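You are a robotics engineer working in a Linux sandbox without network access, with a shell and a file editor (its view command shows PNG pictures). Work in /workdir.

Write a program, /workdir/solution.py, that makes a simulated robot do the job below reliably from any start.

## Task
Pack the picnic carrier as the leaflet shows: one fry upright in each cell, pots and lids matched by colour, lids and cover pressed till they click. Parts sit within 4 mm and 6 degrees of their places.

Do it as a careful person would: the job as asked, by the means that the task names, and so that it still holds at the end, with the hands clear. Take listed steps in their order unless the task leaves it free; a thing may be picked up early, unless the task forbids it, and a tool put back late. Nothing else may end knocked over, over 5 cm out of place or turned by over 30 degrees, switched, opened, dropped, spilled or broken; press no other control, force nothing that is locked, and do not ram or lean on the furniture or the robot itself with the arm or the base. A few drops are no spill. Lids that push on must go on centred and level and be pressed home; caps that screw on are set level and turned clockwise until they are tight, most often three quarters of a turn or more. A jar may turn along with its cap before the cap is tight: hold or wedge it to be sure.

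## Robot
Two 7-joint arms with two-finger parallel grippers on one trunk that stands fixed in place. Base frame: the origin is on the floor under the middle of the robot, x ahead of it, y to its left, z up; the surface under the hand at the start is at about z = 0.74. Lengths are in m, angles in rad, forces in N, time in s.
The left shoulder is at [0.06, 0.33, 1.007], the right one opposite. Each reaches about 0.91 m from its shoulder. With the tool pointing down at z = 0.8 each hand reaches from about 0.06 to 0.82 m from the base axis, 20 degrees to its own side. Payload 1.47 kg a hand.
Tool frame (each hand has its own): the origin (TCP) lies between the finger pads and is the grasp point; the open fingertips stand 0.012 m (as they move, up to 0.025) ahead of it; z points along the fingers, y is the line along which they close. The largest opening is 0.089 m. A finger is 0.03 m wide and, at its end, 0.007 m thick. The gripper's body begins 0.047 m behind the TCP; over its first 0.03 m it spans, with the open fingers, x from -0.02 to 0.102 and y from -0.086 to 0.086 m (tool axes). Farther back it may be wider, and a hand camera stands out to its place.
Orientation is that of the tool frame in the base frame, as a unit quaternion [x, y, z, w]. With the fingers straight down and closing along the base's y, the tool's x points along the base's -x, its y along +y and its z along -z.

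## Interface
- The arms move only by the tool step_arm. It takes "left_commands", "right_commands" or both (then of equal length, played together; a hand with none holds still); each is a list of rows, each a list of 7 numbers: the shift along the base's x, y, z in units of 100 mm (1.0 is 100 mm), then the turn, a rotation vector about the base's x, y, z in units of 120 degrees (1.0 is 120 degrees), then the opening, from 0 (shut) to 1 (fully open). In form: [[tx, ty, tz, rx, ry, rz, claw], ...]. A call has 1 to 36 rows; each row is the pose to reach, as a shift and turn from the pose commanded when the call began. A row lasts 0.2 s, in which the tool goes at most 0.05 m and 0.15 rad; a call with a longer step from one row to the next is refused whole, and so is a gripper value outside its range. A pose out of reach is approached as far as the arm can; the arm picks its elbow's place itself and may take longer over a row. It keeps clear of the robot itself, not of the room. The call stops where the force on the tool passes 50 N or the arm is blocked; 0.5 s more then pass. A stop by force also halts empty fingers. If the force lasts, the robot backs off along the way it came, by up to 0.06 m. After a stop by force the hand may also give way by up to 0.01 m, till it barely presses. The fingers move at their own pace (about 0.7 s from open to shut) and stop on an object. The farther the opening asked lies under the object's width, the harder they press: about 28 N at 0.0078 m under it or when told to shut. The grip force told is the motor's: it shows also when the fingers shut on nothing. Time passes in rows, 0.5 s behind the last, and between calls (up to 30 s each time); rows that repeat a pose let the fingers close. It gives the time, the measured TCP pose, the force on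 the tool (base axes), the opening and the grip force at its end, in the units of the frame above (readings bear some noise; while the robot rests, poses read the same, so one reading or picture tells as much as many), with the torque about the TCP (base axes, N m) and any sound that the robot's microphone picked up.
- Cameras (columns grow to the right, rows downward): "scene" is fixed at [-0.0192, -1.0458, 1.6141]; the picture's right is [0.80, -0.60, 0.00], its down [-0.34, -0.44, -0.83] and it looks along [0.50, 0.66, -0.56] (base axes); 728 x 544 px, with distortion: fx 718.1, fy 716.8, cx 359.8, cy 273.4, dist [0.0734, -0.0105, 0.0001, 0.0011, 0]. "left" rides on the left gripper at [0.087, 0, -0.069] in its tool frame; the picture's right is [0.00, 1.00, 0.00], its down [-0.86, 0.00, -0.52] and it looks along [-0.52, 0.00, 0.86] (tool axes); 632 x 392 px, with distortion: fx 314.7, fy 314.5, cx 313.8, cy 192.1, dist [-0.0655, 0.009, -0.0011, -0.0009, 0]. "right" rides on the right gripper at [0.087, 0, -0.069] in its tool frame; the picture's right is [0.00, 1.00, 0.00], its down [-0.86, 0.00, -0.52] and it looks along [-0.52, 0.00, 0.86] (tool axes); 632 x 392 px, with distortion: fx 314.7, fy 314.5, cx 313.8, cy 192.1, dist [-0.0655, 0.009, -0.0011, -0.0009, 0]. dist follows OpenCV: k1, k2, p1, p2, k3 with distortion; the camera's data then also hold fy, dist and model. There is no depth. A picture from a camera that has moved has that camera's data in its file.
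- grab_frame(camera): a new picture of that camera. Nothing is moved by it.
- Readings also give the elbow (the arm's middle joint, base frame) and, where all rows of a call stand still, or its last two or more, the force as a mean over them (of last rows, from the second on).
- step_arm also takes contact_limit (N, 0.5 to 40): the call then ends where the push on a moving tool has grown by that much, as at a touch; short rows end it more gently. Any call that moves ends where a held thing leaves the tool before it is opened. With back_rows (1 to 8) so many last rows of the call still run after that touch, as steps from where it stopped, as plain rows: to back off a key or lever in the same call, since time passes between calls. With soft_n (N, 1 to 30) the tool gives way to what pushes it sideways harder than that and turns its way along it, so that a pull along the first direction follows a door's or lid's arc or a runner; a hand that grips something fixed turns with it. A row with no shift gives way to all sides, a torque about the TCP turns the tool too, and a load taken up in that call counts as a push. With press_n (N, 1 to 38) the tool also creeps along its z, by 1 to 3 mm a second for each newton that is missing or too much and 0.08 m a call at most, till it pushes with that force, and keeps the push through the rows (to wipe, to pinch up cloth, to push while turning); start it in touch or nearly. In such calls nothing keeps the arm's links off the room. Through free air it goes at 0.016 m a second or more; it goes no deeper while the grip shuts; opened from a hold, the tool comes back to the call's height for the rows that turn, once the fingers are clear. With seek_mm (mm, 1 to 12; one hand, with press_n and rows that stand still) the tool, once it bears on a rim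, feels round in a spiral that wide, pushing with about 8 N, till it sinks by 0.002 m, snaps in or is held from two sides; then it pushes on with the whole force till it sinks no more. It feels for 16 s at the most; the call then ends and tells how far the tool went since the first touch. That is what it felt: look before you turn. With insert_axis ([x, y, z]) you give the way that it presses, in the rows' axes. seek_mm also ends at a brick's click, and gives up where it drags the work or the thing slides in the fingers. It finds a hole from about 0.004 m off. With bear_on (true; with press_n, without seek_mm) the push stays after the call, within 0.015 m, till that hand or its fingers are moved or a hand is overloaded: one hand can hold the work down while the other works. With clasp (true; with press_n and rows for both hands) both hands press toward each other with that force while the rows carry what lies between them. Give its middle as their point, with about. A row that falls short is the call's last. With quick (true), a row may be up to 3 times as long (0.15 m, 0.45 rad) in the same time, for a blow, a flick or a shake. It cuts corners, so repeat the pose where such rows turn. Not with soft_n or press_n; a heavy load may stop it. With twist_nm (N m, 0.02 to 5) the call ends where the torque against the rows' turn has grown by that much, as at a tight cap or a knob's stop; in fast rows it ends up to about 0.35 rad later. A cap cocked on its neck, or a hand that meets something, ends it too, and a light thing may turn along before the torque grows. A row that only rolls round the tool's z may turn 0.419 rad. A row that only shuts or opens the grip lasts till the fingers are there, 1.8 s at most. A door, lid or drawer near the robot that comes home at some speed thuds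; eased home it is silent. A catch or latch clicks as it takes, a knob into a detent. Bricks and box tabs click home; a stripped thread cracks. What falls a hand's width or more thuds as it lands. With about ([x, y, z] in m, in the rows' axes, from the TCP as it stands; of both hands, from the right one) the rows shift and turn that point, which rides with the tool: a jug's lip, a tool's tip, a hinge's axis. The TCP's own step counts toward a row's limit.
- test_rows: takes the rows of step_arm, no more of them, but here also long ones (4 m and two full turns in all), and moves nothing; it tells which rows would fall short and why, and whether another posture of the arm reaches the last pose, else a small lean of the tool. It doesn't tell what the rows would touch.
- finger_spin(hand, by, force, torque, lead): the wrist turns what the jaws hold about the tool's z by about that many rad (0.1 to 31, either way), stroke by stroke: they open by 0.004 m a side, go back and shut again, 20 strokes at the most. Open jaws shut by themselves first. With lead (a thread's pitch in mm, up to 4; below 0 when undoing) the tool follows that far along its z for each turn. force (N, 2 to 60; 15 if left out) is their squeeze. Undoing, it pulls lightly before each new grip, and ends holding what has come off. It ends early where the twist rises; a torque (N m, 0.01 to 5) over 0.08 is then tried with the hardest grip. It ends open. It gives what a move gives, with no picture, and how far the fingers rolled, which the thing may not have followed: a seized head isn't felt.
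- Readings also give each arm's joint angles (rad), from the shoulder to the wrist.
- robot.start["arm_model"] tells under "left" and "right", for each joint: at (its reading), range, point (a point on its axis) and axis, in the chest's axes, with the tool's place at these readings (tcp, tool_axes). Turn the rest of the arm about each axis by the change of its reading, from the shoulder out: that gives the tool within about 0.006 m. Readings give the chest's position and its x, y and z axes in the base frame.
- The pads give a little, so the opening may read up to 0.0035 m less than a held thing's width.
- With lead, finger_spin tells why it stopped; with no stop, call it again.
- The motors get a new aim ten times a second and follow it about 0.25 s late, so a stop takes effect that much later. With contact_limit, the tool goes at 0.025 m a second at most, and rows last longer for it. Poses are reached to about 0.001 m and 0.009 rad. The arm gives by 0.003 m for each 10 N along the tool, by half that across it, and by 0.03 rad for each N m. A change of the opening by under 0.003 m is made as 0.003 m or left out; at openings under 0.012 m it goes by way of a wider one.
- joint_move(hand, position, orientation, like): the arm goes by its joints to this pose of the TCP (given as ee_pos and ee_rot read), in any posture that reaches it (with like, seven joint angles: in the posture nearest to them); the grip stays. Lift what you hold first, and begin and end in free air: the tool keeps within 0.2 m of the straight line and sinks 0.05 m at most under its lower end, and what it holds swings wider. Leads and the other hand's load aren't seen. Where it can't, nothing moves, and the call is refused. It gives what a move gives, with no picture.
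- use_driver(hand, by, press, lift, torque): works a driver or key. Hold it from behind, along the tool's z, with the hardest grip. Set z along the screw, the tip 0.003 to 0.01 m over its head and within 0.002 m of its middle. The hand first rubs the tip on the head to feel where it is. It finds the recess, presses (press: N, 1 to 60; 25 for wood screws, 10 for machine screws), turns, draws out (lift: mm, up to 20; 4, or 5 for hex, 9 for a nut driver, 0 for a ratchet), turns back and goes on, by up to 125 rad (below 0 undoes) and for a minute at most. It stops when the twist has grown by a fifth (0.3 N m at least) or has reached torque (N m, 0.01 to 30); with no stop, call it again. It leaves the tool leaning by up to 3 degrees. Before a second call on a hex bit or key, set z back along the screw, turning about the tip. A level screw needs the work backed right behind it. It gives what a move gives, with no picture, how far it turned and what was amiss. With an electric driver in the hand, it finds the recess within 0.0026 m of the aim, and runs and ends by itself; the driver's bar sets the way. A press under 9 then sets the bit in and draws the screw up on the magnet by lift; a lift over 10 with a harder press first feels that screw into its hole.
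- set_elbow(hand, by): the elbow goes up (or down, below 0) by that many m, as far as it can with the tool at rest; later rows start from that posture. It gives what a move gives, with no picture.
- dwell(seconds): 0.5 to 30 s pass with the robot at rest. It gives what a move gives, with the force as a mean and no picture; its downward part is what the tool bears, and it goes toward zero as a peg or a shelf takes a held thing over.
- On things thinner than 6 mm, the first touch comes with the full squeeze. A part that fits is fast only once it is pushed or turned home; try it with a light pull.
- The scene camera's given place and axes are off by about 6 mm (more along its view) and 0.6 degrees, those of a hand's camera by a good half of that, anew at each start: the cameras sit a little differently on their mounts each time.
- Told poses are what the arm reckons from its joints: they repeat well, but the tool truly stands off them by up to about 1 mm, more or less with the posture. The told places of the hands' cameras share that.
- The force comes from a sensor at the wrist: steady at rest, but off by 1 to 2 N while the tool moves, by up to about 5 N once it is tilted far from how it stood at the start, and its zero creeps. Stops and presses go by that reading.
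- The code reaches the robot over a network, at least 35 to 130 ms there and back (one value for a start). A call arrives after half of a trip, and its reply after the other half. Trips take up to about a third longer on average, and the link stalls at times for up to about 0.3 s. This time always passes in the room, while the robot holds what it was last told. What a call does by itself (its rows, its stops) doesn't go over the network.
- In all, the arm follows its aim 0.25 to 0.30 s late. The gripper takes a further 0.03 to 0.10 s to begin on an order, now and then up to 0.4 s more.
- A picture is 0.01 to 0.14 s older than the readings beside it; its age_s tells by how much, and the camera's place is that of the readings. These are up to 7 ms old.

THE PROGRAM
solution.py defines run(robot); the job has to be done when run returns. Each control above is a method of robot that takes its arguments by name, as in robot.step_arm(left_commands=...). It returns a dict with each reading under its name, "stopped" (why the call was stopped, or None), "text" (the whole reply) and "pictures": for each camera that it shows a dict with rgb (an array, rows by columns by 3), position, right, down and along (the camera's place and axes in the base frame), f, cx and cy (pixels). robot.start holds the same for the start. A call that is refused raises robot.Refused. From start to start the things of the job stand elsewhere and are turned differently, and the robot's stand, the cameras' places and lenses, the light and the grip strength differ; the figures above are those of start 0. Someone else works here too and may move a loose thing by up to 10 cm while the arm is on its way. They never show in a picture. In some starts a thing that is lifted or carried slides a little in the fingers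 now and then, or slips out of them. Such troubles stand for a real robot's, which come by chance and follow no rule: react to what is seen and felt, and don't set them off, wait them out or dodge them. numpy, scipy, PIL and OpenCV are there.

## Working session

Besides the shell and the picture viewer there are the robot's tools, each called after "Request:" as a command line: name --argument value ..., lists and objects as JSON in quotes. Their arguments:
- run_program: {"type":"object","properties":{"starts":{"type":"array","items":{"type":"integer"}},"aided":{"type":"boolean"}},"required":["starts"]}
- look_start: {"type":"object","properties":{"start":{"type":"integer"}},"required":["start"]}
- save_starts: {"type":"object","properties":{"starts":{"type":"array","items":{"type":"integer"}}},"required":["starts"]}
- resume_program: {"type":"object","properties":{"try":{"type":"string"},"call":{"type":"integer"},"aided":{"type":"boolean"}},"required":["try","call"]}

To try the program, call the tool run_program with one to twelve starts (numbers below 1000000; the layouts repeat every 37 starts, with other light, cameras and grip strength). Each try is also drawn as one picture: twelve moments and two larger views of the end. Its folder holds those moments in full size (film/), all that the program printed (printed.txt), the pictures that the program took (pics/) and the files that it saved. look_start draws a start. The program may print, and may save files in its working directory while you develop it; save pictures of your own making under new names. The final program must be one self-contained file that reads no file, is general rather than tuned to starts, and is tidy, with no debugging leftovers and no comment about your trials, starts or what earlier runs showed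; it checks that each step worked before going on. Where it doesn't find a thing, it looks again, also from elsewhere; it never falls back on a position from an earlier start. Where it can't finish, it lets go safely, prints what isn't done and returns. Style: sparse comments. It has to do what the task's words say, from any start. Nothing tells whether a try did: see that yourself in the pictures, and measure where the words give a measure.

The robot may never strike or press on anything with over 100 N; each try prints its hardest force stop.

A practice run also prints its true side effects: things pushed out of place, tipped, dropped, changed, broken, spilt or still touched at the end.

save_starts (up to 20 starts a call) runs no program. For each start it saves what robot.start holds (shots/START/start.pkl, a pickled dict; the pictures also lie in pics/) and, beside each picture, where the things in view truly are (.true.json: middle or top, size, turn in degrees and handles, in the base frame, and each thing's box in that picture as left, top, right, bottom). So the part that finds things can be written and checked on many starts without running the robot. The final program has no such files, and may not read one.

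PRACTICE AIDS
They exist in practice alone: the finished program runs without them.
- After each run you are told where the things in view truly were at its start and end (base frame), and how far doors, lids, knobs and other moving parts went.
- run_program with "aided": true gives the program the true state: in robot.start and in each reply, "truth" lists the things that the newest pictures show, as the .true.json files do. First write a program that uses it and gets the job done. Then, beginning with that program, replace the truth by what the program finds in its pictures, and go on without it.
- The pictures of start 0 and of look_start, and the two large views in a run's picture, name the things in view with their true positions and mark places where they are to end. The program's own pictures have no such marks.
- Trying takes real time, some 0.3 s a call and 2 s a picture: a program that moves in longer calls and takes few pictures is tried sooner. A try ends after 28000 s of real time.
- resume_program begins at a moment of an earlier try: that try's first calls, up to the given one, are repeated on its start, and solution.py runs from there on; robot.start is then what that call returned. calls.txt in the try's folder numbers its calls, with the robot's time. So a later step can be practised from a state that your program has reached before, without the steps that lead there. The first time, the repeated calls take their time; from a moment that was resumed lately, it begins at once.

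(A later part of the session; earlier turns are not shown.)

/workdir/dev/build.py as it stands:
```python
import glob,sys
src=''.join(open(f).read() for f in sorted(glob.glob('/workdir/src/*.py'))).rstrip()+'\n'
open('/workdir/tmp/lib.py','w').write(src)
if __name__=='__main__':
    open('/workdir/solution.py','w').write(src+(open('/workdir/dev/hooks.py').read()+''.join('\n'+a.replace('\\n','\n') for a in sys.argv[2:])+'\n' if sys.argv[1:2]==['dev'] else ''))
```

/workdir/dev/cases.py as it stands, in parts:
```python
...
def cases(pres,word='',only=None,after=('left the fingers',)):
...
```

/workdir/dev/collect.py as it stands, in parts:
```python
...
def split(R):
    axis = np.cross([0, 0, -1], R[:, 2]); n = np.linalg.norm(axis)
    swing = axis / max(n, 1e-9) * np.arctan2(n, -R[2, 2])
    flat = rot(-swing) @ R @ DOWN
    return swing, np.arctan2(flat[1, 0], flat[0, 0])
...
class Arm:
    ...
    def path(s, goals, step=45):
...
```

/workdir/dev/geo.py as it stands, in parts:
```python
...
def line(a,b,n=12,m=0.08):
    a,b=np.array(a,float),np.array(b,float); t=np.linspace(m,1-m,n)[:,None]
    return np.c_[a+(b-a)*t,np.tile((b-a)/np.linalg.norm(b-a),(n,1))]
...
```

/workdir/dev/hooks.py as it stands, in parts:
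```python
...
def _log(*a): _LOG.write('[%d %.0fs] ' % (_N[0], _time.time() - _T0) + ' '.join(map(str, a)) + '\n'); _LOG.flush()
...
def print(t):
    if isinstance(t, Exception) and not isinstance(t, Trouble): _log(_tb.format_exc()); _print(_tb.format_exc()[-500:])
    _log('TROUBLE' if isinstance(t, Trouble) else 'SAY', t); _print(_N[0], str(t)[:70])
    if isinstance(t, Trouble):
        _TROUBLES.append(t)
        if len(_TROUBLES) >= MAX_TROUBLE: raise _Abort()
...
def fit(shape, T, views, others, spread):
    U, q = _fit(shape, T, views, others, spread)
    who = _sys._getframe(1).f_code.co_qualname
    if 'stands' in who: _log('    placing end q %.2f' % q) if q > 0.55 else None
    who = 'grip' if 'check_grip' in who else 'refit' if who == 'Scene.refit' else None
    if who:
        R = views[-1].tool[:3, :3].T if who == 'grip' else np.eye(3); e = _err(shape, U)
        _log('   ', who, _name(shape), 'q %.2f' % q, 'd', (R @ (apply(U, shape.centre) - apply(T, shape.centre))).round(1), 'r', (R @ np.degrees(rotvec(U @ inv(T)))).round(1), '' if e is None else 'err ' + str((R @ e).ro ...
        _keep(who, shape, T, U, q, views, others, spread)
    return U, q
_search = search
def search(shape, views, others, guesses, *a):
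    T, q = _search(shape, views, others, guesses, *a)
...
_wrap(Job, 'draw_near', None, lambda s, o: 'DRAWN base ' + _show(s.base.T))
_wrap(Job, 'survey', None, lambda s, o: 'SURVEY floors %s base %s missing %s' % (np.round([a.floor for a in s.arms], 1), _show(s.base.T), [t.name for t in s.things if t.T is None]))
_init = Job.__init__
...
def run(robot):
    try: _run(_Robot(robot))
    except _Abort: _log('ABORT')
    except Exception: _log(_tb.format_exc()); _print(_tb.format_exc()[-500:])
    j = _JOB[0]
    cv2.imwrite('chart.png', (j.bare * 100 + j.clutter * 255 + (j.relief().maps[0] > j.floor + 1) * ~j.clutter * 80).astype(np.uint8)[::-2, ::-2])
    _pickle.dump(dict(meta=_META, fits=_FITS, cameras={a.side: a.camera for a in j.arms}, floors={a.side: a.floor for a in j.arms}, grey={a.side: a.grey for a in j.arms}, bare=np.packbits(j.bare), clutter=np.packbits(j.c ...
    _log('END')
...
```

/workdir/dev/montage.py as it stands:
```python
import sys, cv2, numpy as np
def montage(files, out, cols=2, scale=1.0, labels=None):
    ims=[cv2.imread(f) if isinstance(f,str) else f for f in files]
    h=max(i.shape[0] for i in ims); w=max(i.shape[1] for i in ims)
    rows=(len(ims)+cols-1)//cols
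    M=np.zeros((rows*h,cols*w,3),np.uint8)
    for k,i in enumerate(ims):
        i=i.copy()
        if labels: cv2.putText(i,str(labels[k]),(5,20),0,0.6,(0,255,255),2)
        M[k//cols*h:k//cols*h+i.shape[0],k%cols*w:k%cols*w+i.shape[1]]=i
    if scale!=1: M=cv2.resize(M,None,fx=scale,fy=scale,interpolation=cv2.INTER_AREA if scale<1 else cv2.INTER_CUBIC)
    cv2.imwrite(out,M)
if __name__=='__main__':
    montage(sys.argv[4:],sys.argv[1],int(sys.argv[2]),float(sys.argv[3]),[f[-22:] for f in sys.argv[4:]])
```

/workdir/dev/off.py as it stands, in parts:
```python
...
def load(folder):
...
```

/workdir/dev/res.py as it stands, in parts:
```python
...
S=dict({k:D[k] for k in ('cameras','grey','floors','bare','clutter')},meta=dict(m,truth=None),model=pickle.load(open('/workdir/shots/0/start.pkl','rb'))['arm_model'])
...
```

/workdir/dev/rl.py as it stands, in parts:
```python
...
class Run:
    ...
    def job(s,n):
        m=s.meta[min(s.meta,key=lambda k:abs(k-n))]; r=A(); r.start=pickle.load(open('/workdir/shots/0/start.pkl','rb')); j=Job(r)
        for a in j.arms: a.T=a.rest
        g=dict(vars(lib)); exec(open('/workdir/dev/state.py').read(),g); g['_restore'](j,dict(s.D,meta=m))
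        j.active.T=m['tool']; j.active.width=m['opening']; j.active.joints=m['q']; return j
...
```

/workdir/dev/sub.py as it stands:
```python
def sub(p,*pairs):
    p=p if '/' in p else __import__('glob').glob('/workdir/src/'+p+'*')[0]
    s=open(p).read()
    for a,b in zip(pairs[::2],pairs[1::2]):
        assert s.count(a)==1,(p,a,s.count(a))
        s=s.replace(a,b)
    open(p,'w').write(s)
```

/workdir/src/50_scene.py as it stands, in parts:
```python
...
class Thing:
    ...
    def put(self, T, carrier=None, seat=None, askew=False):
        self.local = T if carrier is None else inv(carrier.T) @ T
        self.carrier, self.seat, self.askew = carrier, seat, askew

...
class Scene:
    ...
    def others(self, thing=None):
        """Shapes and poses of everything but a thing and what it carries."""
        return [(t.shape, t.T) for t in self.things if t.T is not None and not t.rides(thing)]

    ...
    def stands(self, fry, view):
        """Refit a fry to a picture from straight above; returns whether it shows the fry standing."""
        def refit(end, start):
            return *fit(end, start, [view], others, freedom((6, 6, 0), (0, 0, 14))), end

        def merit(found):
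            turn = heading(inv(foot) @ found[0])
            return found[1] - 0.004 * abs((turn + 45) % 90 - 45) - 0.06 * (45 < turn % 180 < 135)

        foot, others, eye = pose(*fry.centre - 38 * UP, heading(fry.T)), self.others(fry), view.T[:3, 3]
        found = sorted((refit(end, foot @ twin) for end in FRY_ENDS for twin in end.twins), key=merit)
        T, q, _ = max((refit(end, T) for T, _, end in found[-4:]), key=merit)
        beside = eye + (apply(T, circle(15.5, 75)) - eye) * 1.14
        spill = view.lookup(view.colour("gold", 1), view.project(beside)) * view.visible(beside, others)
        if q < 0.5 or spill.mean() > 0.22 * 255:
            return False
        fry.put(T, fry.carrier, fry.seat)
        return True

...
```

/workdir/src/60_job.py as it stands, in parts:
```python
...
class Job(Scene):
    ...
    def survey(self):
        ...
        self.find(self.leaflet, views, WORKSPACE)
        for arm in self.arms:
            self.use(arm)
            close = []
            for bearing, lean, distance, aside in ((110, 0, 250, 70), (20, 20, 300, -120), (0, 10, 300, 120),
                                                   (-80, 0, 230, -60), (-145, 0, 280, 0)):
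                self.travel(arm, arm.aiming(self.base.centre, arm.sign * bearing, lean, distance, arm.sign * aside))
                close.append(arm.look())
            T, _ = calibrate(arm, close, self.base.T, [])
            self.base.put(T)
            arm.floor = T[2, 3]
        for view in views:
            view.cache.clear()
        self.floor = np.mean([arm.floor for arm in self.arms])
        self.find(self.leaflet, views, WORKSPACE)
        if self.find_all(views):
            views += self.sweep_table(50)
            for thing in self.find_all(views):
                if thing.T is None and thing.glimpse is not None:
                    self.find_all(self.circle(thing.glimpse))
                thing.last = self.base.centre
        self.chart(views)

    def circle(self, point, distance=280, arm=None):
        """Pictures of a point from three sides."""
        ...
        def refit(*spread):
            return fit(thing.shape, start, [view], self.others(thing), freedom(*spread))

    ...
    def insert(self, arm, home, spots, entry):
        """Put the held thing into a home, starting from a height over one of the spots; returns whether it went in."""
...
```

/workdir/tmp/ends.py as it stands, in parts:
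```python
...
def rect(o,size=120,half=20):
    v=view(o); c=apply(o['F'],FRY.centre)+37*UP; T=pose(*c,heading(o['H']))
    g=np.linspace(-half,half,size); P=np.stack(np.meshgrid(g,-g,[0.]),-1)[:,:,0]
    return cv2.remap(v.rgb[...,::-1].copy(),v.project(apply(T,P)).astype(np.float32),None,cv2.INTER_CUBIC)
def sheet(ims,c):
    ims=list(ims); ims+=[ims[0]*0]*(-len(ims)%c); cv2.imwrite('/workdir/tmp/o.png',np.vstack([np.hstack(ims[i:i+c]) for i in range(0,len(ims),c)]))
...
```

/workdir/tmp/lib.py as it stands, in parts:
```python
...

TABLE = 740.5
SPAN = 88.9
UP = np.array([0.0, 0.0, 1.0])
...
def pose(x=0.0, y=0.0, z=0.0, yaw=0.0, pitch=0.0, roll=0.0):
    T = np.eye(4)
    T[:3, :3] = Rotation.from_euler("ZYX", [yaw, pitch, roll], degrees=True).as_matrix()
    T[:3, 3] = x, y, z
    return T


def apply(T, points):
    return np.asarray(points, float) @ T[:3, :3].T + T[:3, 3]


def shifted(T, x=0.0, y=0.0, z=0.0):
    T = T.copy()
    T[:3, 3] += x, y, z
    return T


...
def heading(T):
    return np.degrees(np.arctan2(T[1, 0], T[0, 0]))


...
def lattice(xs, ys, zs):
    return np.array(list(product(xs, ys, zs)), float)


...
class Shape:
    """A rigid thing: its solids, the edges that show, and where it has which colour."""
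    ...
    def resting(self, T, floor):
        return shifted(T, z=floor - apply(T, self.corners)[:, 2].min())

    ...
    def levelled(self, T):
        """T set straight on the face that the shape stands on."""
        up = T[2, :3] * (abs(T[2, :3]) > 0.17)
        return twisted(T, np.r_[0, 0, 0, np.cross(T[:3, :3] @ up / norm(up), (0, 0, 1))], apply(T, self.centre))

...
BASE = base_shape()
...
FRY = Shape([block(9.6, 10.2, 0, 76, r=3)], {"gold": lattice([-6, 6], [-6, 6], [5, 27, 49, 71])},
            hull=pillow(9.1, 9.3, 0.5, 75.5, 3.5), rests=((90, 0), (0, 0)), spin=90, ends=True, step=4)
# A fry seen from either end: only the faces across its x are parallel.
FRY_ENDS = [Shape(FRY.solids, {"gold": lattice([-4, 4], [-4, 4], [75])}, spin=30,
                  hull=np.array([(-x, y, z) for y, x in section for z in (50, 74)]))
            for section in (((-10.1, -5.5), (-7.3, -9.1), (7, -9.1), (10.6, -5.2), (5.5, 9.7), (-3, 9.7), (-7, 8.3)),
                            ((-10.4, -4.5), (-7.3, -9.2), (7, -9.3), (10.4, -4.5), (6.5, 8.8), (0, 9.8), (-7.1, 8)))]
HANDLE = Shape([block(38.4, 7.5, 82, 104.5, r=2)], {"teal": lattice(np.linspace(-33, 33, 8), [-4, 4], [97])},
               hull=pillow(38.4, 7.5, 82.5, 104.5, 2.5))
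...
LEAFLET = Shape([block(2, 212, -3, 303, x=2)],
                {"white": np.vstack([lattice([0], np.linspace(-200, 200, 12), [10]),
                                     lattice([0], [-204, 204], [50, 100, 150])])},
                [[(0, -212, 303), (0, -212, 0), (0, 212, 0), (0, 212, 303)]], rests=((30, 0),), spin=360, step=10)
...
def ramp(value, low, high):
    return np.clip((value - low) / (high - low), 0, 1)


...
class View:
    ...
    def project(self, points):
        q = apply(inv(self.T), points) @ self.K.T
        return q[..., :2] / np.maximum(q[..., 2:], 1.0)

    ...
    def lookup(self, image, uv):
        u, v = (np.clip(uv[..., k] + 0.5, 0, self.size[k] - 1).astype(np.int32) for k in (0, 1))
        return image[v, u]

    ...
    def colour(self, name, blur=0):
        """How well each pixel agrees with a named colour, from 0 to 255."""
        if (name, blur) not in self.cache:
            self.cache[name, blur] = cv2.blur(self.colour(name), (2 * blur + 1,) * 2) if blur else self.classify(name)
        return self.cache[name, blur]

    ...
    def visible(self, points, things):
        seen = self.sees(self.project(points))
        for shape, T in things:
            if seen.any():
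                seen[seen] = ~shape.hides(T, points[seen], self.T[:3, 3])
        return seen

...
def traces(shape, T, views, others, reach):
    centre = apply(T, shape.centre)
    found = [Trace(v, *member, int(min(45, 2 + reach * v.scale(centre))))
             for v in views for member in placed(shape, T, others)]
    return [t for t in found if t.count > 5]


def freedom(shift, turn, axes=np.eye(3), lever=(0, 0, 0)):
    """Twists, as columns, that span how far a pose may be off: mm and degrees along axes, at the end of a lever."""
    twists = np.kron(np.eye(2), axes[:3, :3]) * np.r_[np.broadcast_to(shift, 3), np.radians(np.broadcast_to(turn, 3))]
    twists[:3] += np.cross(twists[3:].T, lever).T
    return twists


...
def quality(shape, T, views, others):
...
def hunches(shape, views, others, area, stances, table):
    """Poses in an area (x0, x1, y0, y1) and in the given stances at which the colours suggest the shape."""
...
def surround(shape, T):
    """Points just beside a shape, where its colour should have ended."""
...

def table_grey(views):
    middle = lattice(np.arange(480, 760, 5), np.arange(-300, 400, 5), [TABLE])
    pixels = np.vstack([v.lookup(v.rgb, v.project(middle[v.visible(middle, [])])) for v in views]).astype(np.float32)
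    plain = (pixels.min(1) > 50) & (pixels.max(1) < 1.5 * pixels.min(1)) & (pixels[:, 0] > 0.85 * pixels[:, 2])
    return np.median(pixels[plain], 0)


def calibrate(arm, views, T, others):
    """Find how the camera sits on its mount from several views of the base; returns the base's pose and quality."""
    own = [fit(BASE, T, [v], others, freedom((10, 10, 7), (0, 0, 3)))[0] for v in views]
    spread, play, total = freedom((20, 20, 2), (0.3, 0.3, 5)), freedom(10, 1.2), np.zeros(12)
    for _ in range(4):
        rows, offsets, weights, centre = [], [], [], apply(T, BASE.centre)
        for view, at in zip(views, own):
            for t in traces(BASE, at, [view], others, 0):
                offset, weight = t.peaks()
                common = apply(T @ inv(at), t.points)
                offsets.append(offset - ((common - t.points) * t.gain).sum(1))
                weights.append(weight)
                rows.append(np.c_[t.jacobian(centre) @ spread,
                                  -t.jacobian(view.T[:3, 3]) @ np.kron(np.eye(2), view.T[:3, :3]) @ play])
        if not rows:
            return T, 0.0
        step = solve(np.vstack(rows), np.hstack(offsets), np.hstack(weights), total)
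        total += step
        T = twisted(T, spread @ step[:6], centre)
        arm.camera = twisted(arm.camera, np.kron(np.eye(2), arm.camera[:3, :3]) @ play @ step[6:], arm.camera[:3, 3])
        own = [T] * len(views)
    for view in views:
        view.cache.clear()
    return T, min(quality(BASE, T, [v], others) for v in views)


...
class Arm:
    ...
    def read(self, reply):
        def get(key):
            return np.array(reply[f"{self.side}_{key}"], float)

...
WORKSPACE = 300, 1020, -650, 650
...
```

```bash
cd /workdir && cat dev/state.py; echo ------; cat dev/cases.py; echo ------; cat dev/res.py; echo ------; cat tmp/sv.py; echo ------; cat tmp/ends.py; echo -----; cat tmp/c8.py; ls dev
```

```text
class _Fake:
    def __init__(s, robot): s.r = robot
def _restore(job, S):
    for a in job.arms: a.camera, a.grey, a.floor = S['cameras'][a.side], S['grey'][a.side], S['floors'][a.side]
    m = S['meta']; arm = next(a for a in job.arms if a.side == m['side']); job.active = arm; job.floor = arm.floor
    job.bare, job.clutter = (np.unpackbits(S[k])[:CELLS[0] * CELLS[1]].reshape(CELLS) > 0 for k in ('bare', 'clutter'))
    arm.wish = m['opening'] if not m['load'] else 0
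    for t, (_, _, T) in zip(job.things, m['things']):
        if T is None: t.last = job.base.centre; continue
        t.put(T)
        seat = next((k for k, s in enumerate(t.seats) if t.home.T is not None and norm(apply(t.home.T @ s, t.shape.centre) - t.centre) < 9), None)
        if m['load'] == t.name and arm.load is None and norm(t.centre - m['tool'][:3, 3]) < 100: t.carrier, t.local, arm.load, arm.hold = arm, inv(m['tool']) @ T, t, m['opening']; arm.grasp = t.local
        elif seat is not None: t.put(T, t.home, seat)
        elif t.shape is FRY and norm(t.centre - job.tray.centre) < 115: t.put(T, job.tray)
        elif t.shape in (LONG, SHORT) and norm(t.centre - job.rack.centre) < 60: t.put(T, job.rack)
------
"""first searches after a drop: cases(prefixes, word) yields (label, job, thing, views, true centre)"""
import sys,time,re; sys.path.insert(0,'/workdir/dev')
from rl import *
KEY={'fry':'zucchini fry','white pot':'mayonnaise pot','purple pot':'horseradish pot','yellow pot':'mustard pot','white lid':'white pot lid','purple lid':'purple pot lid','yellow lid':'yellow pot lid','shaker':'shaker','holder':'holder','cover':'cover'}
def cases(pres,word='',only=None,after=('left the fingers',)):
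    for f in sorted(g for p in pres for g in glob.glob('/workdir/runs/%s*/log.txt'%p)):
        R=None; last=''
        for l in open(f):
            if 'TROUBLE' in l: last=l
            m=re.search(r'^\[(\d+) \d+s\] RECOVER (.*)',l)
            if m and word in m[2] and any(a in last for a in after):
                last=''; R=R or Run(os.path.dirname(f)); ns=[n for n in sorted(R.meta) if n>int(m[1])][:3]; name=m[2].strip()
                if len(ns)<3: continue
                label='%s:%d'%(os.path.basename(R.folder),ns[-1])
                if only and not any(o in label for o in only): continue
                j=R.job(ns[-1]); t=next(t for t in j.things if t.name==name and t.T is None); views=[R.view(n) for n in ns]
                C=views[1].T; t.last=C[:3,3]+C[:3,2]*(j.floor+20-C[2,3])/C[2,2]
                known=[o.centre for o in j.things if o.name==name and o.T is not None]
                tr=[u for n in ns for u in R.meta[n]['truth'] or [] if 'centre' in u and KEY.get(name,name) in u['name'] and all(norm(np.array(u['centre'])*1000-k)>9 for k in known)]
                yield label,j,t,views,(tr[-1] if tr else None)
if __name__=='__main__':
    ims=[]
    for label,j,t,views,tr in cases(sys.argv[1].split(','),sys.argv[2],sys.argv[3:]):
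        t0=time.time(); j.update(views,t.last); q=j.relocate(t,views,around(t.last,190))
        print(label,t.name,'q %.2f'%q,show(t.T) if q else '','seat %s'%t.seat if t.seat is not None else 'rack' if t.carrier is j.rack else '','| err %.1f tilt %s'%(norm(t.centre-np.array(tr['centre'])*1000) if q else -1,tr.get('tilt')) if tr else '','%.0fs'%(time.time()-t0),flush=True)
        if q: ims.append(np.hstack([draw(v,[(t.shape,t.T)],j.others(t),crop=True,size=140,text=label[9:]) for v in views]))
    if ims:
        ims+=[ims[0]*0]*(-len(ims)%3); cv2.imwrite('/workdir/tmp/o.png',np.vstack([np.hstack(ims[i:i+3]) for i in range(0,len(ims),3)]))
------
import sys,pickle,zlib,base64,glob,subprocess
D=pickle.load(open('/workdir/runs/'+sys.argv[1]+'/dev.pkl','rb'))
m=min(D['meta'],key=lambda m:abs(m['n']-int(sys.argv[2])))
S=dict({k:D[k] for k in ('cameras','grey','floors','bare','clutter')},meta=dict(m,truth=None),model=pickle.load(open('/workdir/shots/0/start.pkl','rb'))['arm_model'])
code=open('/workdir/dev/state.py').read()+'''
import zlib as _z, base64 as _b
_S = _pickle.loads(_z.decompress(_b.b64decode(%r)))
_N[0] = %d
_ainit = Arm.__init__
def _a(s, robot, side):
    robot.start.setdefault('pictures', {}); robot.start['pictures'] = {**robot.start['pictures'], side: dict(right=[1, 0, 0], down=[0, 1, 0], along=[0, 0, 1], position=[0, 0, 0])}
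    robot.start.setdefault('arm_model', _S['model']); _ainit(s, robot, side)
Arm.__init__ = _a
def _survey(s):
    _restore(s, _S); s._skip = [t for t in s.parts if t.seat is not None]; AFTER(s)
def AFTER(s): pass
Job.survey = _survey
_pack = Job.pack
def _p(s, t):
    if t in s._skip: s._skip.remove(t); return True
    return _pack(s, t)
Job.pack = _p
'''%(base64.b64encode(zlib.compress(pickle.dumps(S))),m['n']-1)
subprocess.run(['python','/workdir/dev/build.py','dev'])
open('/workdir/solution.py','a').write(code+''.join('\n'+(open(a).read() if a.endswith('.py') else a.replace('\\n','\n')) for a in sys.argv[3:])+'\n')
print('resume at call',m['n']-1,m['side'],m['load'])
------
import sys; sys.path.insert(0,'/workdir/dev')
from rl import *
import time
for r in sorted(g for p in sys.argv[1].split(',') for g in glob.glob('/workdir/runs/%s*'%p)):
    R=Run(r); ns=sorted(R.meta); V=[R.view(n) for n in ns[:8]]; j=R.job(ns[18]); old={id(t):t.T for t in j.things}; oldf=[f.centre for f in j.fries if f.T is not None]
    for t in j.things[::-1]:
        if t is not j.base: t.put(None)
    j.bare=j.clutter=np.zeros(CELLS,bool); j.floor=np.mean([a.floor for a in j.arms])
    t0=time.time(); miss=j.find_all(V)
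    out=[]
    for t in j.things:
        if t.T is None or old[id(t)] is None: continue
        d=min(norm(t.centre-o) for o in oldf) if t.shape is FRY else min(apart(t.shape,t.T,old[id(s)]) for s in j.shorts) if t.shape is SHORT else apart(t.shape,t.T,old[id(t)])
        if d>3: out.append('%s %.1f'%(t.name,d))
    print(r[-12:],'missing',[t.name for t in miss],out,'%.0fs'%(time.time()-t0),flush=True)
------
import sys,time,re; sys.path.insert(0,'/workdir/dev')
from rl import *
D=pickle.load(open('/workdir/tmp/ends.pkl','rb'))
def view(o):
    v=View.__new__(View); a=A(); a.grey=o['grey']; a.camera=o['camera']; v.arm=a; v.opening=o['opening']; v.shade=0; v.K=o['K']; v.rgb=o['rgb']; v.size=v.rgb.shape[1::-1]; v.tool=o['tool']; v.cache={}
    return v
def rect(o,size=120,half=20):
    v=view(o); c=apply(o['F'],FRY.centre)+37*UP; T=pose(*c,heading(o['H']))
    g=np.linspace(-half,half,size); P=np.stack(np.meshgrid(g,-g,[0.]),-1)[:,:,0]
    return cv2.remap(v.rgb[...,::-1].copy(),v.project(apply(T,P)).astype(np.float32),None,cv2.INTER_CUBIC)
def sheet(ims,c):
    ims=list(ims); ims+=[ims[0]*0]*(-len(ims)%c); cv2.imwrite('/workdir/tmp/o.png',np.vstack([np.hstack(ims[i:i+c]) for i in range(0,len(ims),c)]))
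if __name__=='__main__':
    rng=np.random.default_rng(0); ims=[]
    for i in rng.choice(len(D),60,replace=False):
        im=rect(D[i]); cv2.putText(im,str(i),(2,12),0,0.4,(255,255,255),1,cv2.LINE_AA); ims.append(im)
    sheet(ims,12)
-----
import sys; sys.path.insert(0,'/workdir/tmp')
from c6 import *
ty=np.array([np.nan if o['truth'] is None or 3<o['truth']['tilt']<177 else (o['truth']['yaw']-heading(o['H'])+45)%90-45 for o in D]); has=~np.isnan(ty)
flip=np.array([o['truth'] is not None and o['truth']['tilt']>177 for o in D])
out=[profile(o,0.3,0.7) for o in D]; P=np.array([r for r,_,_ in out])
a,res=est(P,{3:-.8,4:-.45,5:.5,7:.15,8:-.1,10:.1,11:.1}); y=(a+45)%90-45
ref=np.round(a/90)*90+np.where(has,np.nan_to_num(ty),0); good=(abs(y)<4)&(res<0.7)&(abs(P.mean(1)-10.15)<0.7)
al=np.array([np.interp(TH+np.radians(r),TH,p,period=2*np.pi) for p,r in zip(P,ref)])
print('flipped labelled',flip.sum())
M=[al[good&has&~flip].mean(0),al[good&flip].mean(0)]
for _ in range(3):
    g=np.argmin([(al-m).std(1) for m in M],0); M=[al[good&(g==k)].mean(0) for k in (0,1)]
print(np.bincount(g[good]))
for st in (2,3):
    tms=[m[::st].round(1) for m in M]; print([t.tolist() for t in tms])
    W=np.array([np.interp(TH-x,TH[::st],tm,period=2*np.pi) for tm in tms for x in A_]); d=np.array([np.sqrt(((p-W)**2).mean(1)) for p in P]); i=d.argmin(1); a=np.degrees(A_[i%len(A_)]); res=d.min(1)
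    y=(a+45)%90-45; e=((y-ty+45)%90-45)[has]; ok=abs(y)<5
    print(st,'err mean %.2f sd %.2f max %.1f'%(e.mean(),e.std(),abs(e).max()),'flip',((y-ty+45)%90-45)[flip].round(1).tolist(),'| all sd %.2f n>4: %d n>5: %d'%(y[ok].std(),(abs(y)>4).sum(),(abs(y)>5).sum()),'res',np.percentile(res[has],[50,90,100]).round(2).tolist(),[(int(k),round(float(res[k]),2)) for k in np.argsort(res) if 0.47<res[k]<3])
print('----')
Aall=al[good].mean(0); Aa=al[good&~flip&(g==0)].mean(0); mir=lambda m: np.roll(m[::-1],1)
for name,M in (('all',[Aall]),('A',[Aa]),('A+mir',[Aa,mir(Aa)]),('A+flip',[Aa,al[good&flip].mean(0)]),('sym',[(Aall+mir(Aall))/2])):
    st=2; tms=[m[::st].round(1) for m in M]
    W=np.array([np.interp(TH-x,TH[::st],tm,period=2*np.pi) for tm in tms for x in A_]); d=np.array([np.sqrt(((p-W)**2).mean(1)) for p in P]); i=d.argmin(1); a=np.degrees(A_[i%len(A_)]); res=d.min(1)
    y=(a+45)%90-45; e=((y-ty+45)%90-45)[has]; ok=abs(y)<5
    print(name,'err mean %.2f sd %.2f max %.1f'%(e.mean(),e.std(),abs(e).max()),'flip',((y-ty+45)%90-45)[flip].round(1).tolist(),'| all sd %.2f n>4: %d n>5: %d'%(y[ok].std(),(abs(y)>4).sum(),(abs(y)>5).sum()),'res',np.percentile(res[has],[50,90,100]).round(2).tolist(),np.sort(res[res<3])[-8:].round(2).tolist())
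print(Aall[::2].round(1).tolist())
arm1.py
build.py
cam.py
cases.py
close0.pkl
collect.py
data.py
ev.sh
exp_common.py
fl.sh
fr.py
fs.py
geo.py
grip.pkl
hooks.py
lg.sh
lib0.py
m_base.py
m_grip.py
m_holder.py
m_leftbase.py
m_rest.py
m_rest2.py
m_rest3.py
m_rest4.py
montage.py
off.py
pp.py
res.py
rl.py
showpk.py
sift_ba.py
slips.py
st.py
state.py
sub.py
truth.py
unused.py
```

```bash
cd /workdir && cat tmp/c6.py; echo ----; cat dev/rl.py; echo ----; grep -n floor src/*.py | cut -c1-170
```

```text
import sys; sys.path.insert(0,'/workdir/tmp')
from ends import *
N=72; TH=np.arange(N)*2*np.pi/N; RAD=np.arange(0.125,18,0.25)
rays=np.c_[np.cos(TH),np.sin(TH),0*TH]
def profile(o,lo,hi,off=(0,0)):
    v=view(o); c=apply(o['F'],FRY.centre)+37*UP; T=pose(*c,heading(o['H']))@pose(*off)
    rgb=cv2.GaussianBlur(v.rgb,(0,0),0.8).astype(np.float32)/o['grey']; im=rgb[...,1]-rgb[...,2]
    for _ in range(6):
        uv=v.project(apply(T,rays[:,None]*RAD[None,:,None])).astype(np.float32); m=cv2.remap(im,uv,None,cv2.INTER_LINEAR)
        lev=np.percentile(m[:,:24],70); m=ramp(m/max(lev,0.05),lo,hi)
        r=np.minimum.accumulate(m,1).sum(1)*0.25
        T=T@pose(*(1.6*(r[:,None]*rays).mean(0)))
    return r,T,lev
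ty=np.array([np.nan if o['truth'] is None or o['truth']['tilt']>3 else (o['truth']['yaw']-heading(o['H'])+45)%90-45 for o in D]); has=~np.isnan(ty)
A_=np.radians(np.arange(0,360,0.5))
def est(P,co):
    W=sum(c*np.cos(k*(TH[None]-A_[:,None])) for k,c in co.items()); sc=P@W.T; i=sc.argmax(1)
    return np.degrees(A_[i]),(P-P.mean(1)[:,None]-W[i]).std(1)
if __name__=='__main__':
  for lo,hi in ((0.15,0.45),(0.25,0.55),(0.3,0.7),(0.1,0.3)):
    out=[profile(o,lo,hi) for o in D]; P=np.array([r for r,_,_ in out])
    for co in ({3:-.9,4:-.3,5:.4},{3:-.9,4:-.35,5:.4,7:.1,8:-.1},{3:-.8,4:-.45,5:.5,7:.15,8:-.1,10:.1,11:.1},{3:-.9,5:.4}):
        a,res=est(P,co); y=(a+45)%90-45; e=((y-ty+45)%90-45)[has]; ok=abs(y)<5
        print(lo,hi,list(co),'err mean %.2f sd %.2f max %.1f'%(e.mean(),e.std(),abs(e).max()),'| all sd %.2f n>4: %d n>5: %d'%(y[ok].std(),(abs(y)>4).sum(),(abs(y)>5).sum()),'r0 %.2f %.2f'%(np.median(P.mean(1)),P.mean(1)[has].std()),'res',np.percentile(res[has],[50,90,100]).round(2).tolist())
----
"""offline loader of a dev run: R=Run(folder); R.view(n); R.fits"""
import sys,glob,json,pickle,os; sys.path[:0]=['/workdir/dev','/workdir/tmp']
import build
from lib import *
import lib
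from montage import montage
np.set_printoptions(suppress=True,precision=1,linewidth=200)
def shape_of(name):
    return getattr(lib,name) if hasattr(lib,name) else POTS[name[:-3]] if name.endswith('pot') else LIDS[name[:-3]]
class A: pass
class Run:
    def __init__(s,folder):
        s.folder=folder if os.path.exists(folder) else '/workdir/runs/'+folder
        s.D=pickle.load(open(s.folder+'/dev.pkl','rb')); s.fits=s.D['fits']
        files=sorted((f for f in glob.glob(s.folder+'/pics/*.png') if not os.path.basename(f).startswith('000_') and 'scene' not in f),key=lambda f:int(os.path.basename(f).split('_')[0]))
        s.meta={m['n']:dict(m,file=f) for m,f in zip(s.D['meta'],files[-len(s.D['meta']):])}; s.cache={}
    def view(s,n):
        if n not in s.cache:
            m=s.meta[n]; p=json.load(open(m['file'][:-3]+'json')); p['rgb']=cv2.imread(m['file'])[...,::-1].copy()
            a=A(); a.grey=s.D['grey'][m['side']]; a.width=m['opening']; a.T=m['tool']; a.camera=s.D['cameras'][m['side']]; a.side=m['side']; a.load=m.get('load',True if s.meta[n].get('force') else None)
            v=View(p,a,m.get("haze",0.0)); v.n=n; s.cache[n]=v
        return s.cache[n]
    def job(s,n):
        m=s.meta[min(s.meta,key=lambda k:abs(k-n))]; r=A(); r.start=pickle.load(open('/workdir/shots/0/start.pkl','rb')); j=Job(r)
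        for a in j.arms: a.T=a.rest
        g=dict(vars(lib)); exec(open('/workdir/dev/state.py').read(),g); g['_restore'](j,dict(s.D,meta=m))
        j.active.T=m['tool']; j.active.width=m['opening']; j.active.joints=m['q']; return j
    def things(s,n): return [(shape_of(sh),T) for _,sh,T in s.meta[n]['things'] if T is not None]
def show(T): return '(%.1f %.1f %.1f yaw %.1f tilt %.1f)'%(*T[:3,3],np.degrees(np.arctan2(T[1,0],T[0,0])),angle(T[:3,2],np.array([0,0,1.])))
def draw(v,things=(),others=(),crop=False,size=632,gain=1.2,text=''):
    uv=np.vstack([np.zeros((0,2))]+[v.project(v.edges(s,T,[o for o in others if o[1] is not T])[0]) for s,T in things])
    if crop:
        al=np.vstack([v.project(apply(T,s.corners)) for s,T in things]); c=(al.max(0)+al.min(0))/2; h=np.ptp(al,axis=0).max()/2*1.15+6; k=size/(2*h); o=c-h; W=H=size
    else: k=size/632; o=np.zeros(2); W,H=size,int(392*k)
    im=cv2.warpAffine(v.rgb[...,::-1].copy(),np.array([[k,0,-o[0]*k],[0,k,-o[1]*k]]),(W,H),flags=cv2.INTER_CUBIC); im=np.clip(im*gain,0,255).astype(np.uint8)
    for p in (uv-o)*k: cv2.circle(im,tuple((p*16).astype(int).tolist()),14,(255,0,255),-1,cv2.LINE_AA,4)
    cv2.putText(im,text or str(v.n),(4,14),0,0.5,(0,0,255),1,cv2.LINE_AA)
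    return im
if __name__=='__main__':
    # rl.py RUN cols size n[:fit] ...   n:f draws the fits made on that picture, n:a all things
    R=Run(sys.argv[1]); ims=[]
    for a in sys.argv[4:]:
        n,*k=a.split(':'); n=min(R.meta,key=lambda m:abs(m-int(n))); v=R.view(n)
        if k==['a']: th=R.things(n); ims.append(draw(v,th,th,size=int(sys.argv[3])))
        elif k:
            F=[f for f in R.fits if n in f['views'] and (k[0]=='f' or k[0] in f['shape'] or k[0] in f['who'])]
            F=list({f['shape']:f for f in F}.values())
            im=draw(v,size=int(sys.argv[3]))
            for f in F:
                uv=v.project(v.edges(shape_of(f['shape']),f['U'],[(shape_of(s),T) for s,T in f['others']])[0])*int(sys.argv[3])/632
                for p in uv: cv2.circle(im,tuple((p*16).astype(int).tolist()),14,(255,0,255),-1,cv2.LINE_AA,4)
            ims.append(im)
        else: ims.append(draw(v,size=int(sys.argv[3])))
    c=int(sys.argv[2]); ims+=[ims[0]*0]*(-len(ims)%c)
    cv2.imwrite('/workdir/tmp/o.png',np.vstack([np.hstack(ims[i:i+c]) for i in range(0,len(ims),c)]))
----
src/10_geometry.py:171:    def resting(self, T, floor):
src/10_geometry.py:172:        return shifted(T, z=floor - apply(T, self.corners)[:, 2].min())
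src/10_geometry.py:174:    def set_at(self, T, x, y, floor):
src/10_geometry.py:175:        return self.resting(shifted(T, *((x, y) - apply(T, self.centre)[:2])), floor)
src/30_arm.py:16:        self.grey, self.floor, self.shunned = None, TABLE, []
src/50_scene.py:67:        self.floor = TABLE
src/50_scene.py:82:        return Relief(self.others(without), np.float32(self.floor) + np.float32(100) * self.clutter)
src/50_scene.py:84:    def find(self, thing, views, area, rests=None, floor=0.0, loose=False, beat=0.0):
src/50_scene.py:90:            stances = [shape.resting(rest, self.floor + floor) for rest in rests or shape.rests[:1]]
src/50_scene.py:97:        level = shape.resting(shape.levelled(T), self.floor)
src/50_scene.py:106:        for floor in [0] if thing.shape in DIVIDERS else (8, 22, 38, 54, 75) if q < 0.7 else ():
src/50_scene.py:107:            q = self.find(thing, views, around(thing.last, 130), stances, floor, True, q + 0.05) or q
src/50_scene.py:139:            if fry.T is None and self.find(fry, views, around(self.tray.centre, 115), floor=12.5):
src/50_scene.py:154:        grid = np.stack(np.meshgrid(xs, ys, self.floor, indexing="ij"), -1)[:, :, 0]
src/50_scene.py:179:            if abs(apply(start, shape.corners)[:, 2].min() - self.floor) < 4:
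src/50_scene.py:180:                start = shape.resting(start, self.floor)
src/50_scene.py:214:        if q > 0.52 or thing.askew or apply(thing.T, thing.shape.corners)[:, 2].min() > self.floor + 4:
src/50_scene.py:252:        free = self.bare & (self.relief(thing).maps[0] < self.floor + 1)
src/50_scene.py:261:                    spots.append(Spot(thing.shape.set_at(pose(yaw=yaw) @ rest, xs[i], ys[i], self.floor)))
src/60_job.py:29:        self.active, self.floor = arm, arm.floor
src/60_job.py:48:                self.back_off(arm, min(25, self.floor + 250 - arm.T[2, 3]))
src/60_job.py:80:        goal, cruise = self.clear_of(arm, goal), self.floor + (20 if arm.load else 115)
src/60_job.py:135:            arm.floor = T[2, 3]
src/60_job.py:138:        self.floor = np.mean([arm.floor for arm in self.arms])
src/60_job.py:152:            self.travel(arm, arm.aiming(np.r_[point[:2], self.floor + 20], bearing, 0 if bearing else 5, distance))
src/60_job.py:494:            return arm.slack(tool(*point[:2], self.floor + 140, 0))
src/60_job.py:508:        taken = ~self.bare | (self.relief(self.base).maps[12] > self.floor + 1)
```

```bash
cd /workdir && python - <<'E'
import glob,json,pickle,collections
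zs=collections.Counter()
for f in glob.glob('shots/*/pics/*scene*.true.json'):
    d=json.load(open(f)); L=d if isinstance(d,list) else next(v for v in d.values() if isinstance(v,list))
    for t in L:
        if 'base' in t.get('name','') and 'centre' in t: zs[round(t['centre'][2],4)]+=1
print(zs)
ch=collections.Counter()
for f in glob.glob('shots/*/start.pkl'):
    s=pickle.load(open(f,'rb')); ch[round(s['chest position'][2],3)]+=1
print(ch)
E
cp -r src tmp/src_bak3
```

```text
Counter({0.754: 37})
Counter({1.007: 37})
```

```bash
cd /workdir && python - <<'E'
import sys,re; sys.path.insert(0,'dev')
from sub import sub
sub('10','TABLE = 740.5','TABLE = 740.0',
'''# A fry seen from either end: only the faces across its x are parallel.
FRY_ENDS = [Shape(FRY.solids, {"gold": lattice([-4, 4], [-4, 4], [75])}, spin=30,
                  hull=np.array([(-x, y, z) for y, x in section for z in (50, 74)]))
            for section in (((-10.1, -5.5), (-7.3, -9.1), (7, -9.1), (10.6, -5.2), (5.5, 9.7), (-3, 9.7), (-7, 8.3)),
                            ((-10.4, -4.5), (-7.3, -9.2), (7, -9.3), (10.4, -4.5), (6.5, 8.8), (0, 9.8), (-7.1, 8)))]
''','''# A fry is a wedge whose only parallel faces lie across its x; these are the radii of its end, every 10 degrees.
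FRY_END = [9.4, 9.5, 9.7, 10.2, 10.9, 11.5, 11.6, 11.4, 10.2, 9.3, 9.0, 8.9, 9.1, 9.7, 10.5, 11.0, 10.7, 10.0,
           10.0, 10.4, 10.7, 10.7, 10.9, 10.2, 9.5, 9.2, 9.2, 9.3, 9.8, 11.1, 11.6, 11.0, 10.8, 9.9, 9.3, 9.2]
''')
sub('30','self.grey, self.floor, self.shunned = None, TABLE, []','self.grey, self.shunned = None, []')
sub('20','''    own = [fit(BASE, T, [v], others, freedom((10, 10, 7), (0, 0, 3)))[0] for v in views]
    spread, play, total = freedom((20, 20, 2), (0.3, 0.3, 5)), freedom(10, 1.2), np.zeros(12)
''','''    T = BASE.resting(BASE.levelled(T), TABLE)
    own = [fit(BASE, T, [v], [], freedom((10, 10, 7), (0, 0, 3)))[0] for v in views]
    spread, play, total = freedom((20, 20, 0), (0, 0, 5)), freedom(10, 1.2), np.zeros(12)
''',
'''def calibrate(arm, views, T, others):
    """Find how the camera sits on its mount from several views of the base; returns the base's pose and quality."""''',
'''def calibrate(arm, views, T):
    """Find how the camera sits on its mount from several views of the base near T; returns the base's pose."""''',
'traces(BASE, at, [view], others, 0)','traces(BASE, at, [view], [], 0)',
'''        if not rows:
            return T, 0.0
''','''        if not rows:
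            break
''',
'''    for view in views:
        view.cache.clear()
    return T, min(quality(BASE, T, [v], others) for v in views)
''','''    return T
''',
'''def table_grey(views):''','''def fry_end(view, T):
    """The pose of a fry's end near T, seen from straight above, and how far its outline is off that of a fry."""
    _, green, blue = cv2.split(cv2.GaussianBlur(view.rgb, (0, 0), 0.8) / view.arm.grey)
    bearings, yaws = np.arange(0, 360, 5), np.arange(0, 360, 0.5)
    rays = np.c_[np.cos(np.radians(bearings)), np.sin(np.radians(bearings)), 0 * bearings]
    for _ in range(6):
        uv = view.project(apply(T, rays[:, None] * np.arange(0.125, 18, 0.25)[:, None])).astype(np.float32)
        yellow = cv2.remap(green - blue, uv, None, cv2.INTER_LINEAR)
        inside = ramp(yellow / max(np.percentile(yellow[:, :24], 70), 0.15), 0.3, 0.7)
        radii = np.minimum.accumulate(inside, 1).sum(1) / 4
        T = T @ pose(*1.6 * (radii[:, None] * rays).mean(0))
    expected = np.interp(bearings - yaws[:, None], np.arange(0, 360, 10), FRY_END, period=360)
    misfit = np.sqrt(((radii - expected) ** 2).mean(1))
    return T @ pose(yaw=yaws[misfit.argmin()]), misfit.min()


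def table_grey(views):''')
s=open('src/50_scene.py').read()
a=s.index('        def refit(end, start):'); b=s.index('        fry.put(T, fry.carrier, fry.seat)\n        return True')
s=s[:a]+'''        end, misfit = fry_end(view, pose(*fry.centre + 37 * UP))
        eye = view.T[:3, 3]
        beside = eye + (apply(end, circle(15.5, 0)) - eye) * 1.14
        spill = view.lookup(view.colour("gold", 1), view.project(beside)) * view.visible(beside, self.others(fry))
        if misfit > 0.9 or spill.mean() > 0.22 * 255:
            return False
        fry.put(shifted(end, z=-75), fry.carrier, fry.seat)
        return True'''+s[b+len('        fry.put(T, fry.carrier, fry.seat)\n        return True'):]
s=s.replace('        self.floor = TABLE\n','').replace('np.float32(self.floor) + np.float32(100) * self.clutter','np.float32(TABLE) + np.float32(100) * self.clutter').replace('self.floor','TABLE')
open('src/50_scene.py','w').write(s)
sub('60','self.active, self.floor = arm, arm.floor','self.active = arm',
'''            T, _ = calibrate(arm, close, self.base.T, [])
            self.base.put(T)
            arm.floor = T[2, 3]
        for view in views:
            view.cache.clear()
        self.floor = np.mean([arm.floor for arm in self.arms])
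''','''            self.base.put(calibrate(arm, close, self.base.T))
        for view in views:
            view.cache.clear()
''')
s=open('src/60_job.py').read().replace('self.floor','TABLE'); open('src/60_job.py','w').write(s)
sub('/workdir/dev/hooks.py',"""    if 'stands' in who: _log('    placing end q %.2f' % q) if q > 0.55 else None\n""",'',
"'SURVEY floors %s base %s missing %s' % (np.round([a.floor for a in s.arms], 1), ","'SURVEY base %s missing %s' % (",
"j.floor + 1","TABLE + 1"," floors={a.side: a.floor for a in j.arms},","",
"_search = search\n","""_fry_end = fry_end
def fry_end(view, T):
    U, m = _fry_end(view, T); _log('    end misfit %.2f d %s' % (m, (U - T)[:2, 3].round(1))); return U, m
_search = search
""")
sub('/workdir/dev/state.py',"a.camera, a.grey, a.floor = S['cameras'][a.side], S['grey'][a.side], S['floors'][a.side]","a.camera, a.grey = S['cameras'][a.side], S['grey'][a.side]","; job.floor = arm.floor","")
sub('/workdir/dev/cases.py','j.floor','TABLE')
sub('/workdir/dev/res.py',"'floors',","")
sub('/workdir/tmp/sv.py',"; j.floor=np.mean([a.floor for a in j.arms])","")
E
grep -n "floor" src/*.py dev/hooks.py dev/state.py dev/cases.py dev/res.py | cut -c1-160; python dev/build.py; cat > tmp/c9.py <<'E'
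import sys; sys.path.insert(0,'/workdir/tmp')
from ends import *
es=[];ms=[];fl=[]
for o in D:
    v=view(o); c=apply(o['F'],FRY.centre)+37*UP
    T,m=fry_end(v,pose(*c)); ms.append(m)
    y=(heading(T)-heading(o['H'])+45)%90-45
    if o['truth'] is not None and o['truth']['tilt']<3:
        es.append((heading(T)-o['truth']['yaw']+45)%90-45)
    # wedge axis agreement with the earlier estimate
    fl.append(abs((heading(T)-heading(o['F'])+90)%180-90)>45)
print(len(D),np.percentile(ms,[50,90,95,99]).round(2),np.std(es).round(2),np.abs(es).max(),np.mean(fl),o['grey'].dtype)
E
python tmp/c9.py
```

```text
src/10_geometry.py:171:    def resting(self, T, floor):
src/10_geometry.py:172:        return shifted(T, z=floor - apply(T, self.corners)[:, 2].min())
src/10_geometry.py:174:    def set_at(self, T, x, y, floor):
src/10_geometry.py:175:        return self.resting(shifted(T, *((x, y) - apply(T, self.centre)[:2])), floor)
src/50_scene.py:83:    def find(self, thing, views, area, rests=None, floor=0.0, loose=False, beat=0.0):
src/50_scene.py:89:            stances = [shape.resting(rest, TABLE + floor) for rest in rests or shape.rests[:1]]
src/50_scene.py:105:        for floor in [0] if thing.shape in DIVIDERS else (8, 22, 38, 54, 75) if q < 0.7 else ():
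src/50_scene.py:106:            q = self.find(thing, views, around(thing.last, 130), stances, floor, True, q + 0.05) or q
src/50_scene.py:138:            if fry.T is None and self.find(fry, views, around(self.tray.centre, 115), floor=12.5):
669 [0.3 0.5 0.6 3.8] 0.94 3.0 0.15246636771300448 float32
```

```bash
cd /workdir && cat > tmp/c9.py <<'E'
import sys; sys.path.insert(0,'/workdir/tmp')
from ends import *
ims=[]
for i,o in enumerate(D):
    v=view(o); c=apply(o['F'],FRY.centre)+37*UP
    T,m=fry_end(v,pose(*c))
    if abs((heading(T)-heading(o['F'])+90)%180-90)>45 and len(ims)<48 and i%2:
        im=rect(o,110); a=np.radians(heading(T)-heading(o['H'])); cv2.line(im,(55,55),(int(55+22*np.cos(a)),int(55-22*np.sin(a))),(255,0,0),1)
        cv2.putText(im,'%d %.2f'%(i,m),(2,12),0,0.4,(255,255,255),1,cv2.LINE_AA); ims.append(im)
sheet(ims,12)
E
python tmp/c9.py
```

```text
(no output)
```

View /workdir/tmp/o.png

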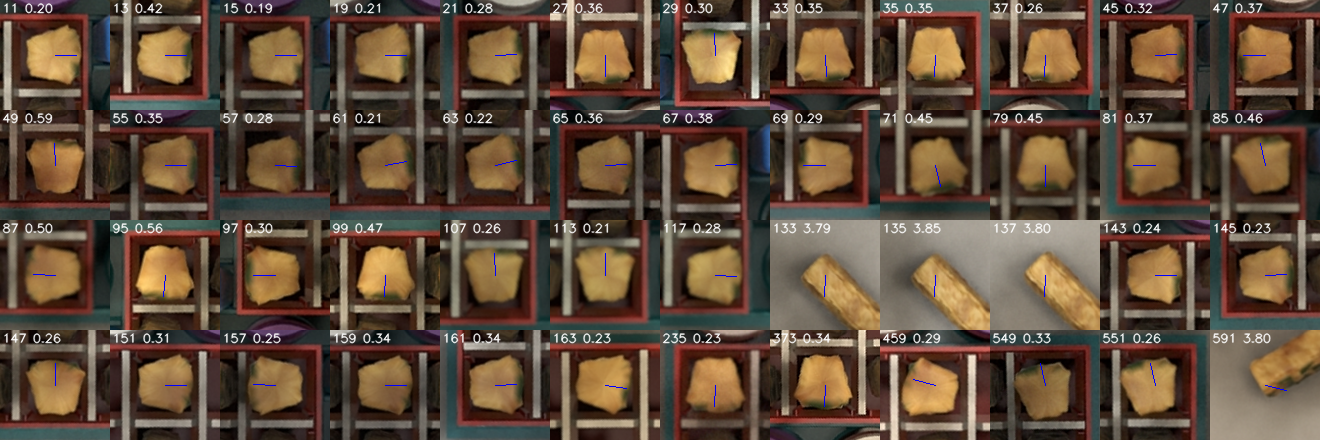

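```bash
cd /workdir && python - <<'E'
import sys,re; sys.path.insert(0,'dev')
from sub import sub
sub('50','''            if abs(apply(start, shape.corners)[:, 2].min() - TABLE) < 4:
                start = shape.resting(start, TABLE)
''','''            floor = TABLE + 12.5 * (thing.carrier is self.tray)
            if abs(apply(start, shape.corners)[:, 2].min() - floor) < 4:
                start = shape.resting(start, floor)
''',
'''            guesses = hunches(shape, views, others, area, stances, self.bare)
''','''            guesses = hunches(shape, views, others, area, stances, self.bare)
        if area is WORKSPACE and shape is not LEAFLET:
            guesses = [T for T in guesses if table_around(shape, T, views, others) > 0.45]
''')
sub('20','''def turns(shape, stance):''','''def table_around(shape, T, views, others):
    """The share of the ground beside a shape that shows as bare table."""
    ring, hiding = surround(shape, T) * (1, 1, 0) + TABLE * UP, [*others, (shape, T)]
    seen = [v.lookup(v.colour("table", 1), v.project(ring[v.visible(ring, hiding)])) for v in views]
    return np.hstack([255, *seen]).mean() / 255


def turns(shape, stance):''')
E
python dev/build.py; cat > tmp/d1.py <<'E'
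import sys; sys.path.insert(0,'/workdir/dev')
from rl import *
import collections
S=collections.defaultdict(list)
for r in sorted(g for p in sys.argv[1].split(',') for g in glob.glob('/workdir/runs/%s*'%p)):
    R=Run(r); ns=sorted(R.meta); V=[R.view(n) for n in ns[:8]]; j=R.job(ns[18])
    order=[j.base,j.leaflet,j.cover,j.tray,j.holder,j.rack,j.ice,j.shaker,*j.pots,*j.lids]
    for k,t in enumerate(order):
        if t is j.leaflet or t.T is None: continue
        S[t.name].append((round(table_around(t.shape,t.T,V,[(o.shape,o.T) for o in order[:k] if o.T is not None]),2),r[-3:]))
for k,v in S.items(): print(k,[(float(a),b) for a,b in sorted(v)[:4]])
E
python tmp/d1.py 022,023,030,035
```

```text
base [(0.92, 't21'), (0.94, '210'), (0.95, '130'), (0.95, 't32')]
cover [(0.85, '211'), (0.88, '155'), (0.88, '166'), (0.88, '214')]
tray [(0.89, 't35'), (0.93, '209'), (0.93, 't24'), (0.96, '160')]
holder [(0.8, '117'), (0.82, 't28'), (0.83, '122'), (0.83, '176')]
rack [(0.93, '198'), (0.93, '201'), (0.93, '207'), (0.93, 't35')]
ice pack [(0.64, 't21'), (0.65, '201'), (0.71, 't30'), (0.75, '198')]
shaker [(0.88, 't21'), (0.92, '169'), (0.93, '181'), (0.94, '113')]
white pot [(0.88, 't21'), (0.97, '125'), (0.97, '148'), (0.97, '152')]
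purple pot [(0.76, '207'), (0.79, 't31'), (0.87, 't21'), (0.92, '128')]
yellow pot [(0.9, '128'), (0.91, '122'), (0.91, '125'), (0.91, '181')]
white lid [(0.27, '208'), (0.93, 't21'), (0.98, '181'), (0.99, '169')]
purple lid [(0.95, '160'), (0.95, '166'), (0.95, '209'), (0.96, '122')]
yellow lid [(0.67, '131'), (0.74, '193'), (0.87, 't21'), (0.91, '148')]
```

```bash
cd /workdir && (python tmp/sv.py 035 > tmp/sv1.txt 2>&1 &  python tmp/sv.py 030 > tmp/sv2.txt 2>&1; wait); cat tmp/sv1.txt tmp/sv2.txt
```

```text
035_start193 missing [] ['leaflet 3.0'] 19s
035_start198 missing [] [] 20s
035_start201 missing [] [] 20s
035_start206 missing [] [] 15s
035_start207 missing [] [] 21s
035_start208 missing [] ['white lid 1052.0'] 17s
035_start209 missing [] ['leaflet 3.1'] 18s
035_start210 missing ['ice pack'] ['tray 3.7'] 15s
035_start211 missing [] ['leaflet 10.5'] 18s
035_start212 missing [] ['leaflet 42.8'] 18s
035_start214 missing [] [] 18s
035_start217 missing [] [] 19s
030_start148 missing [] [] 20s
030_start149 missing [] ['rack 3.4', 'long divider 3.4', 'short divider 3.4', 'short divider 3.4'] 20s
030_start151 missing [] ['cover 3.4'] 19s
030_start152 missing [] [] 17s
030_start153 missing [] [] 22s
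030_start155 missing [] [] 17s
030_start160 missing [] [] 17s
030_start166 missing [] [] 15s
030_start169 missing ['purple pot'] [] 19s
030_start176 missing [] [] 17s
030_start181 missing [] [] 18s
030_start184 missing [] [] 18s
```

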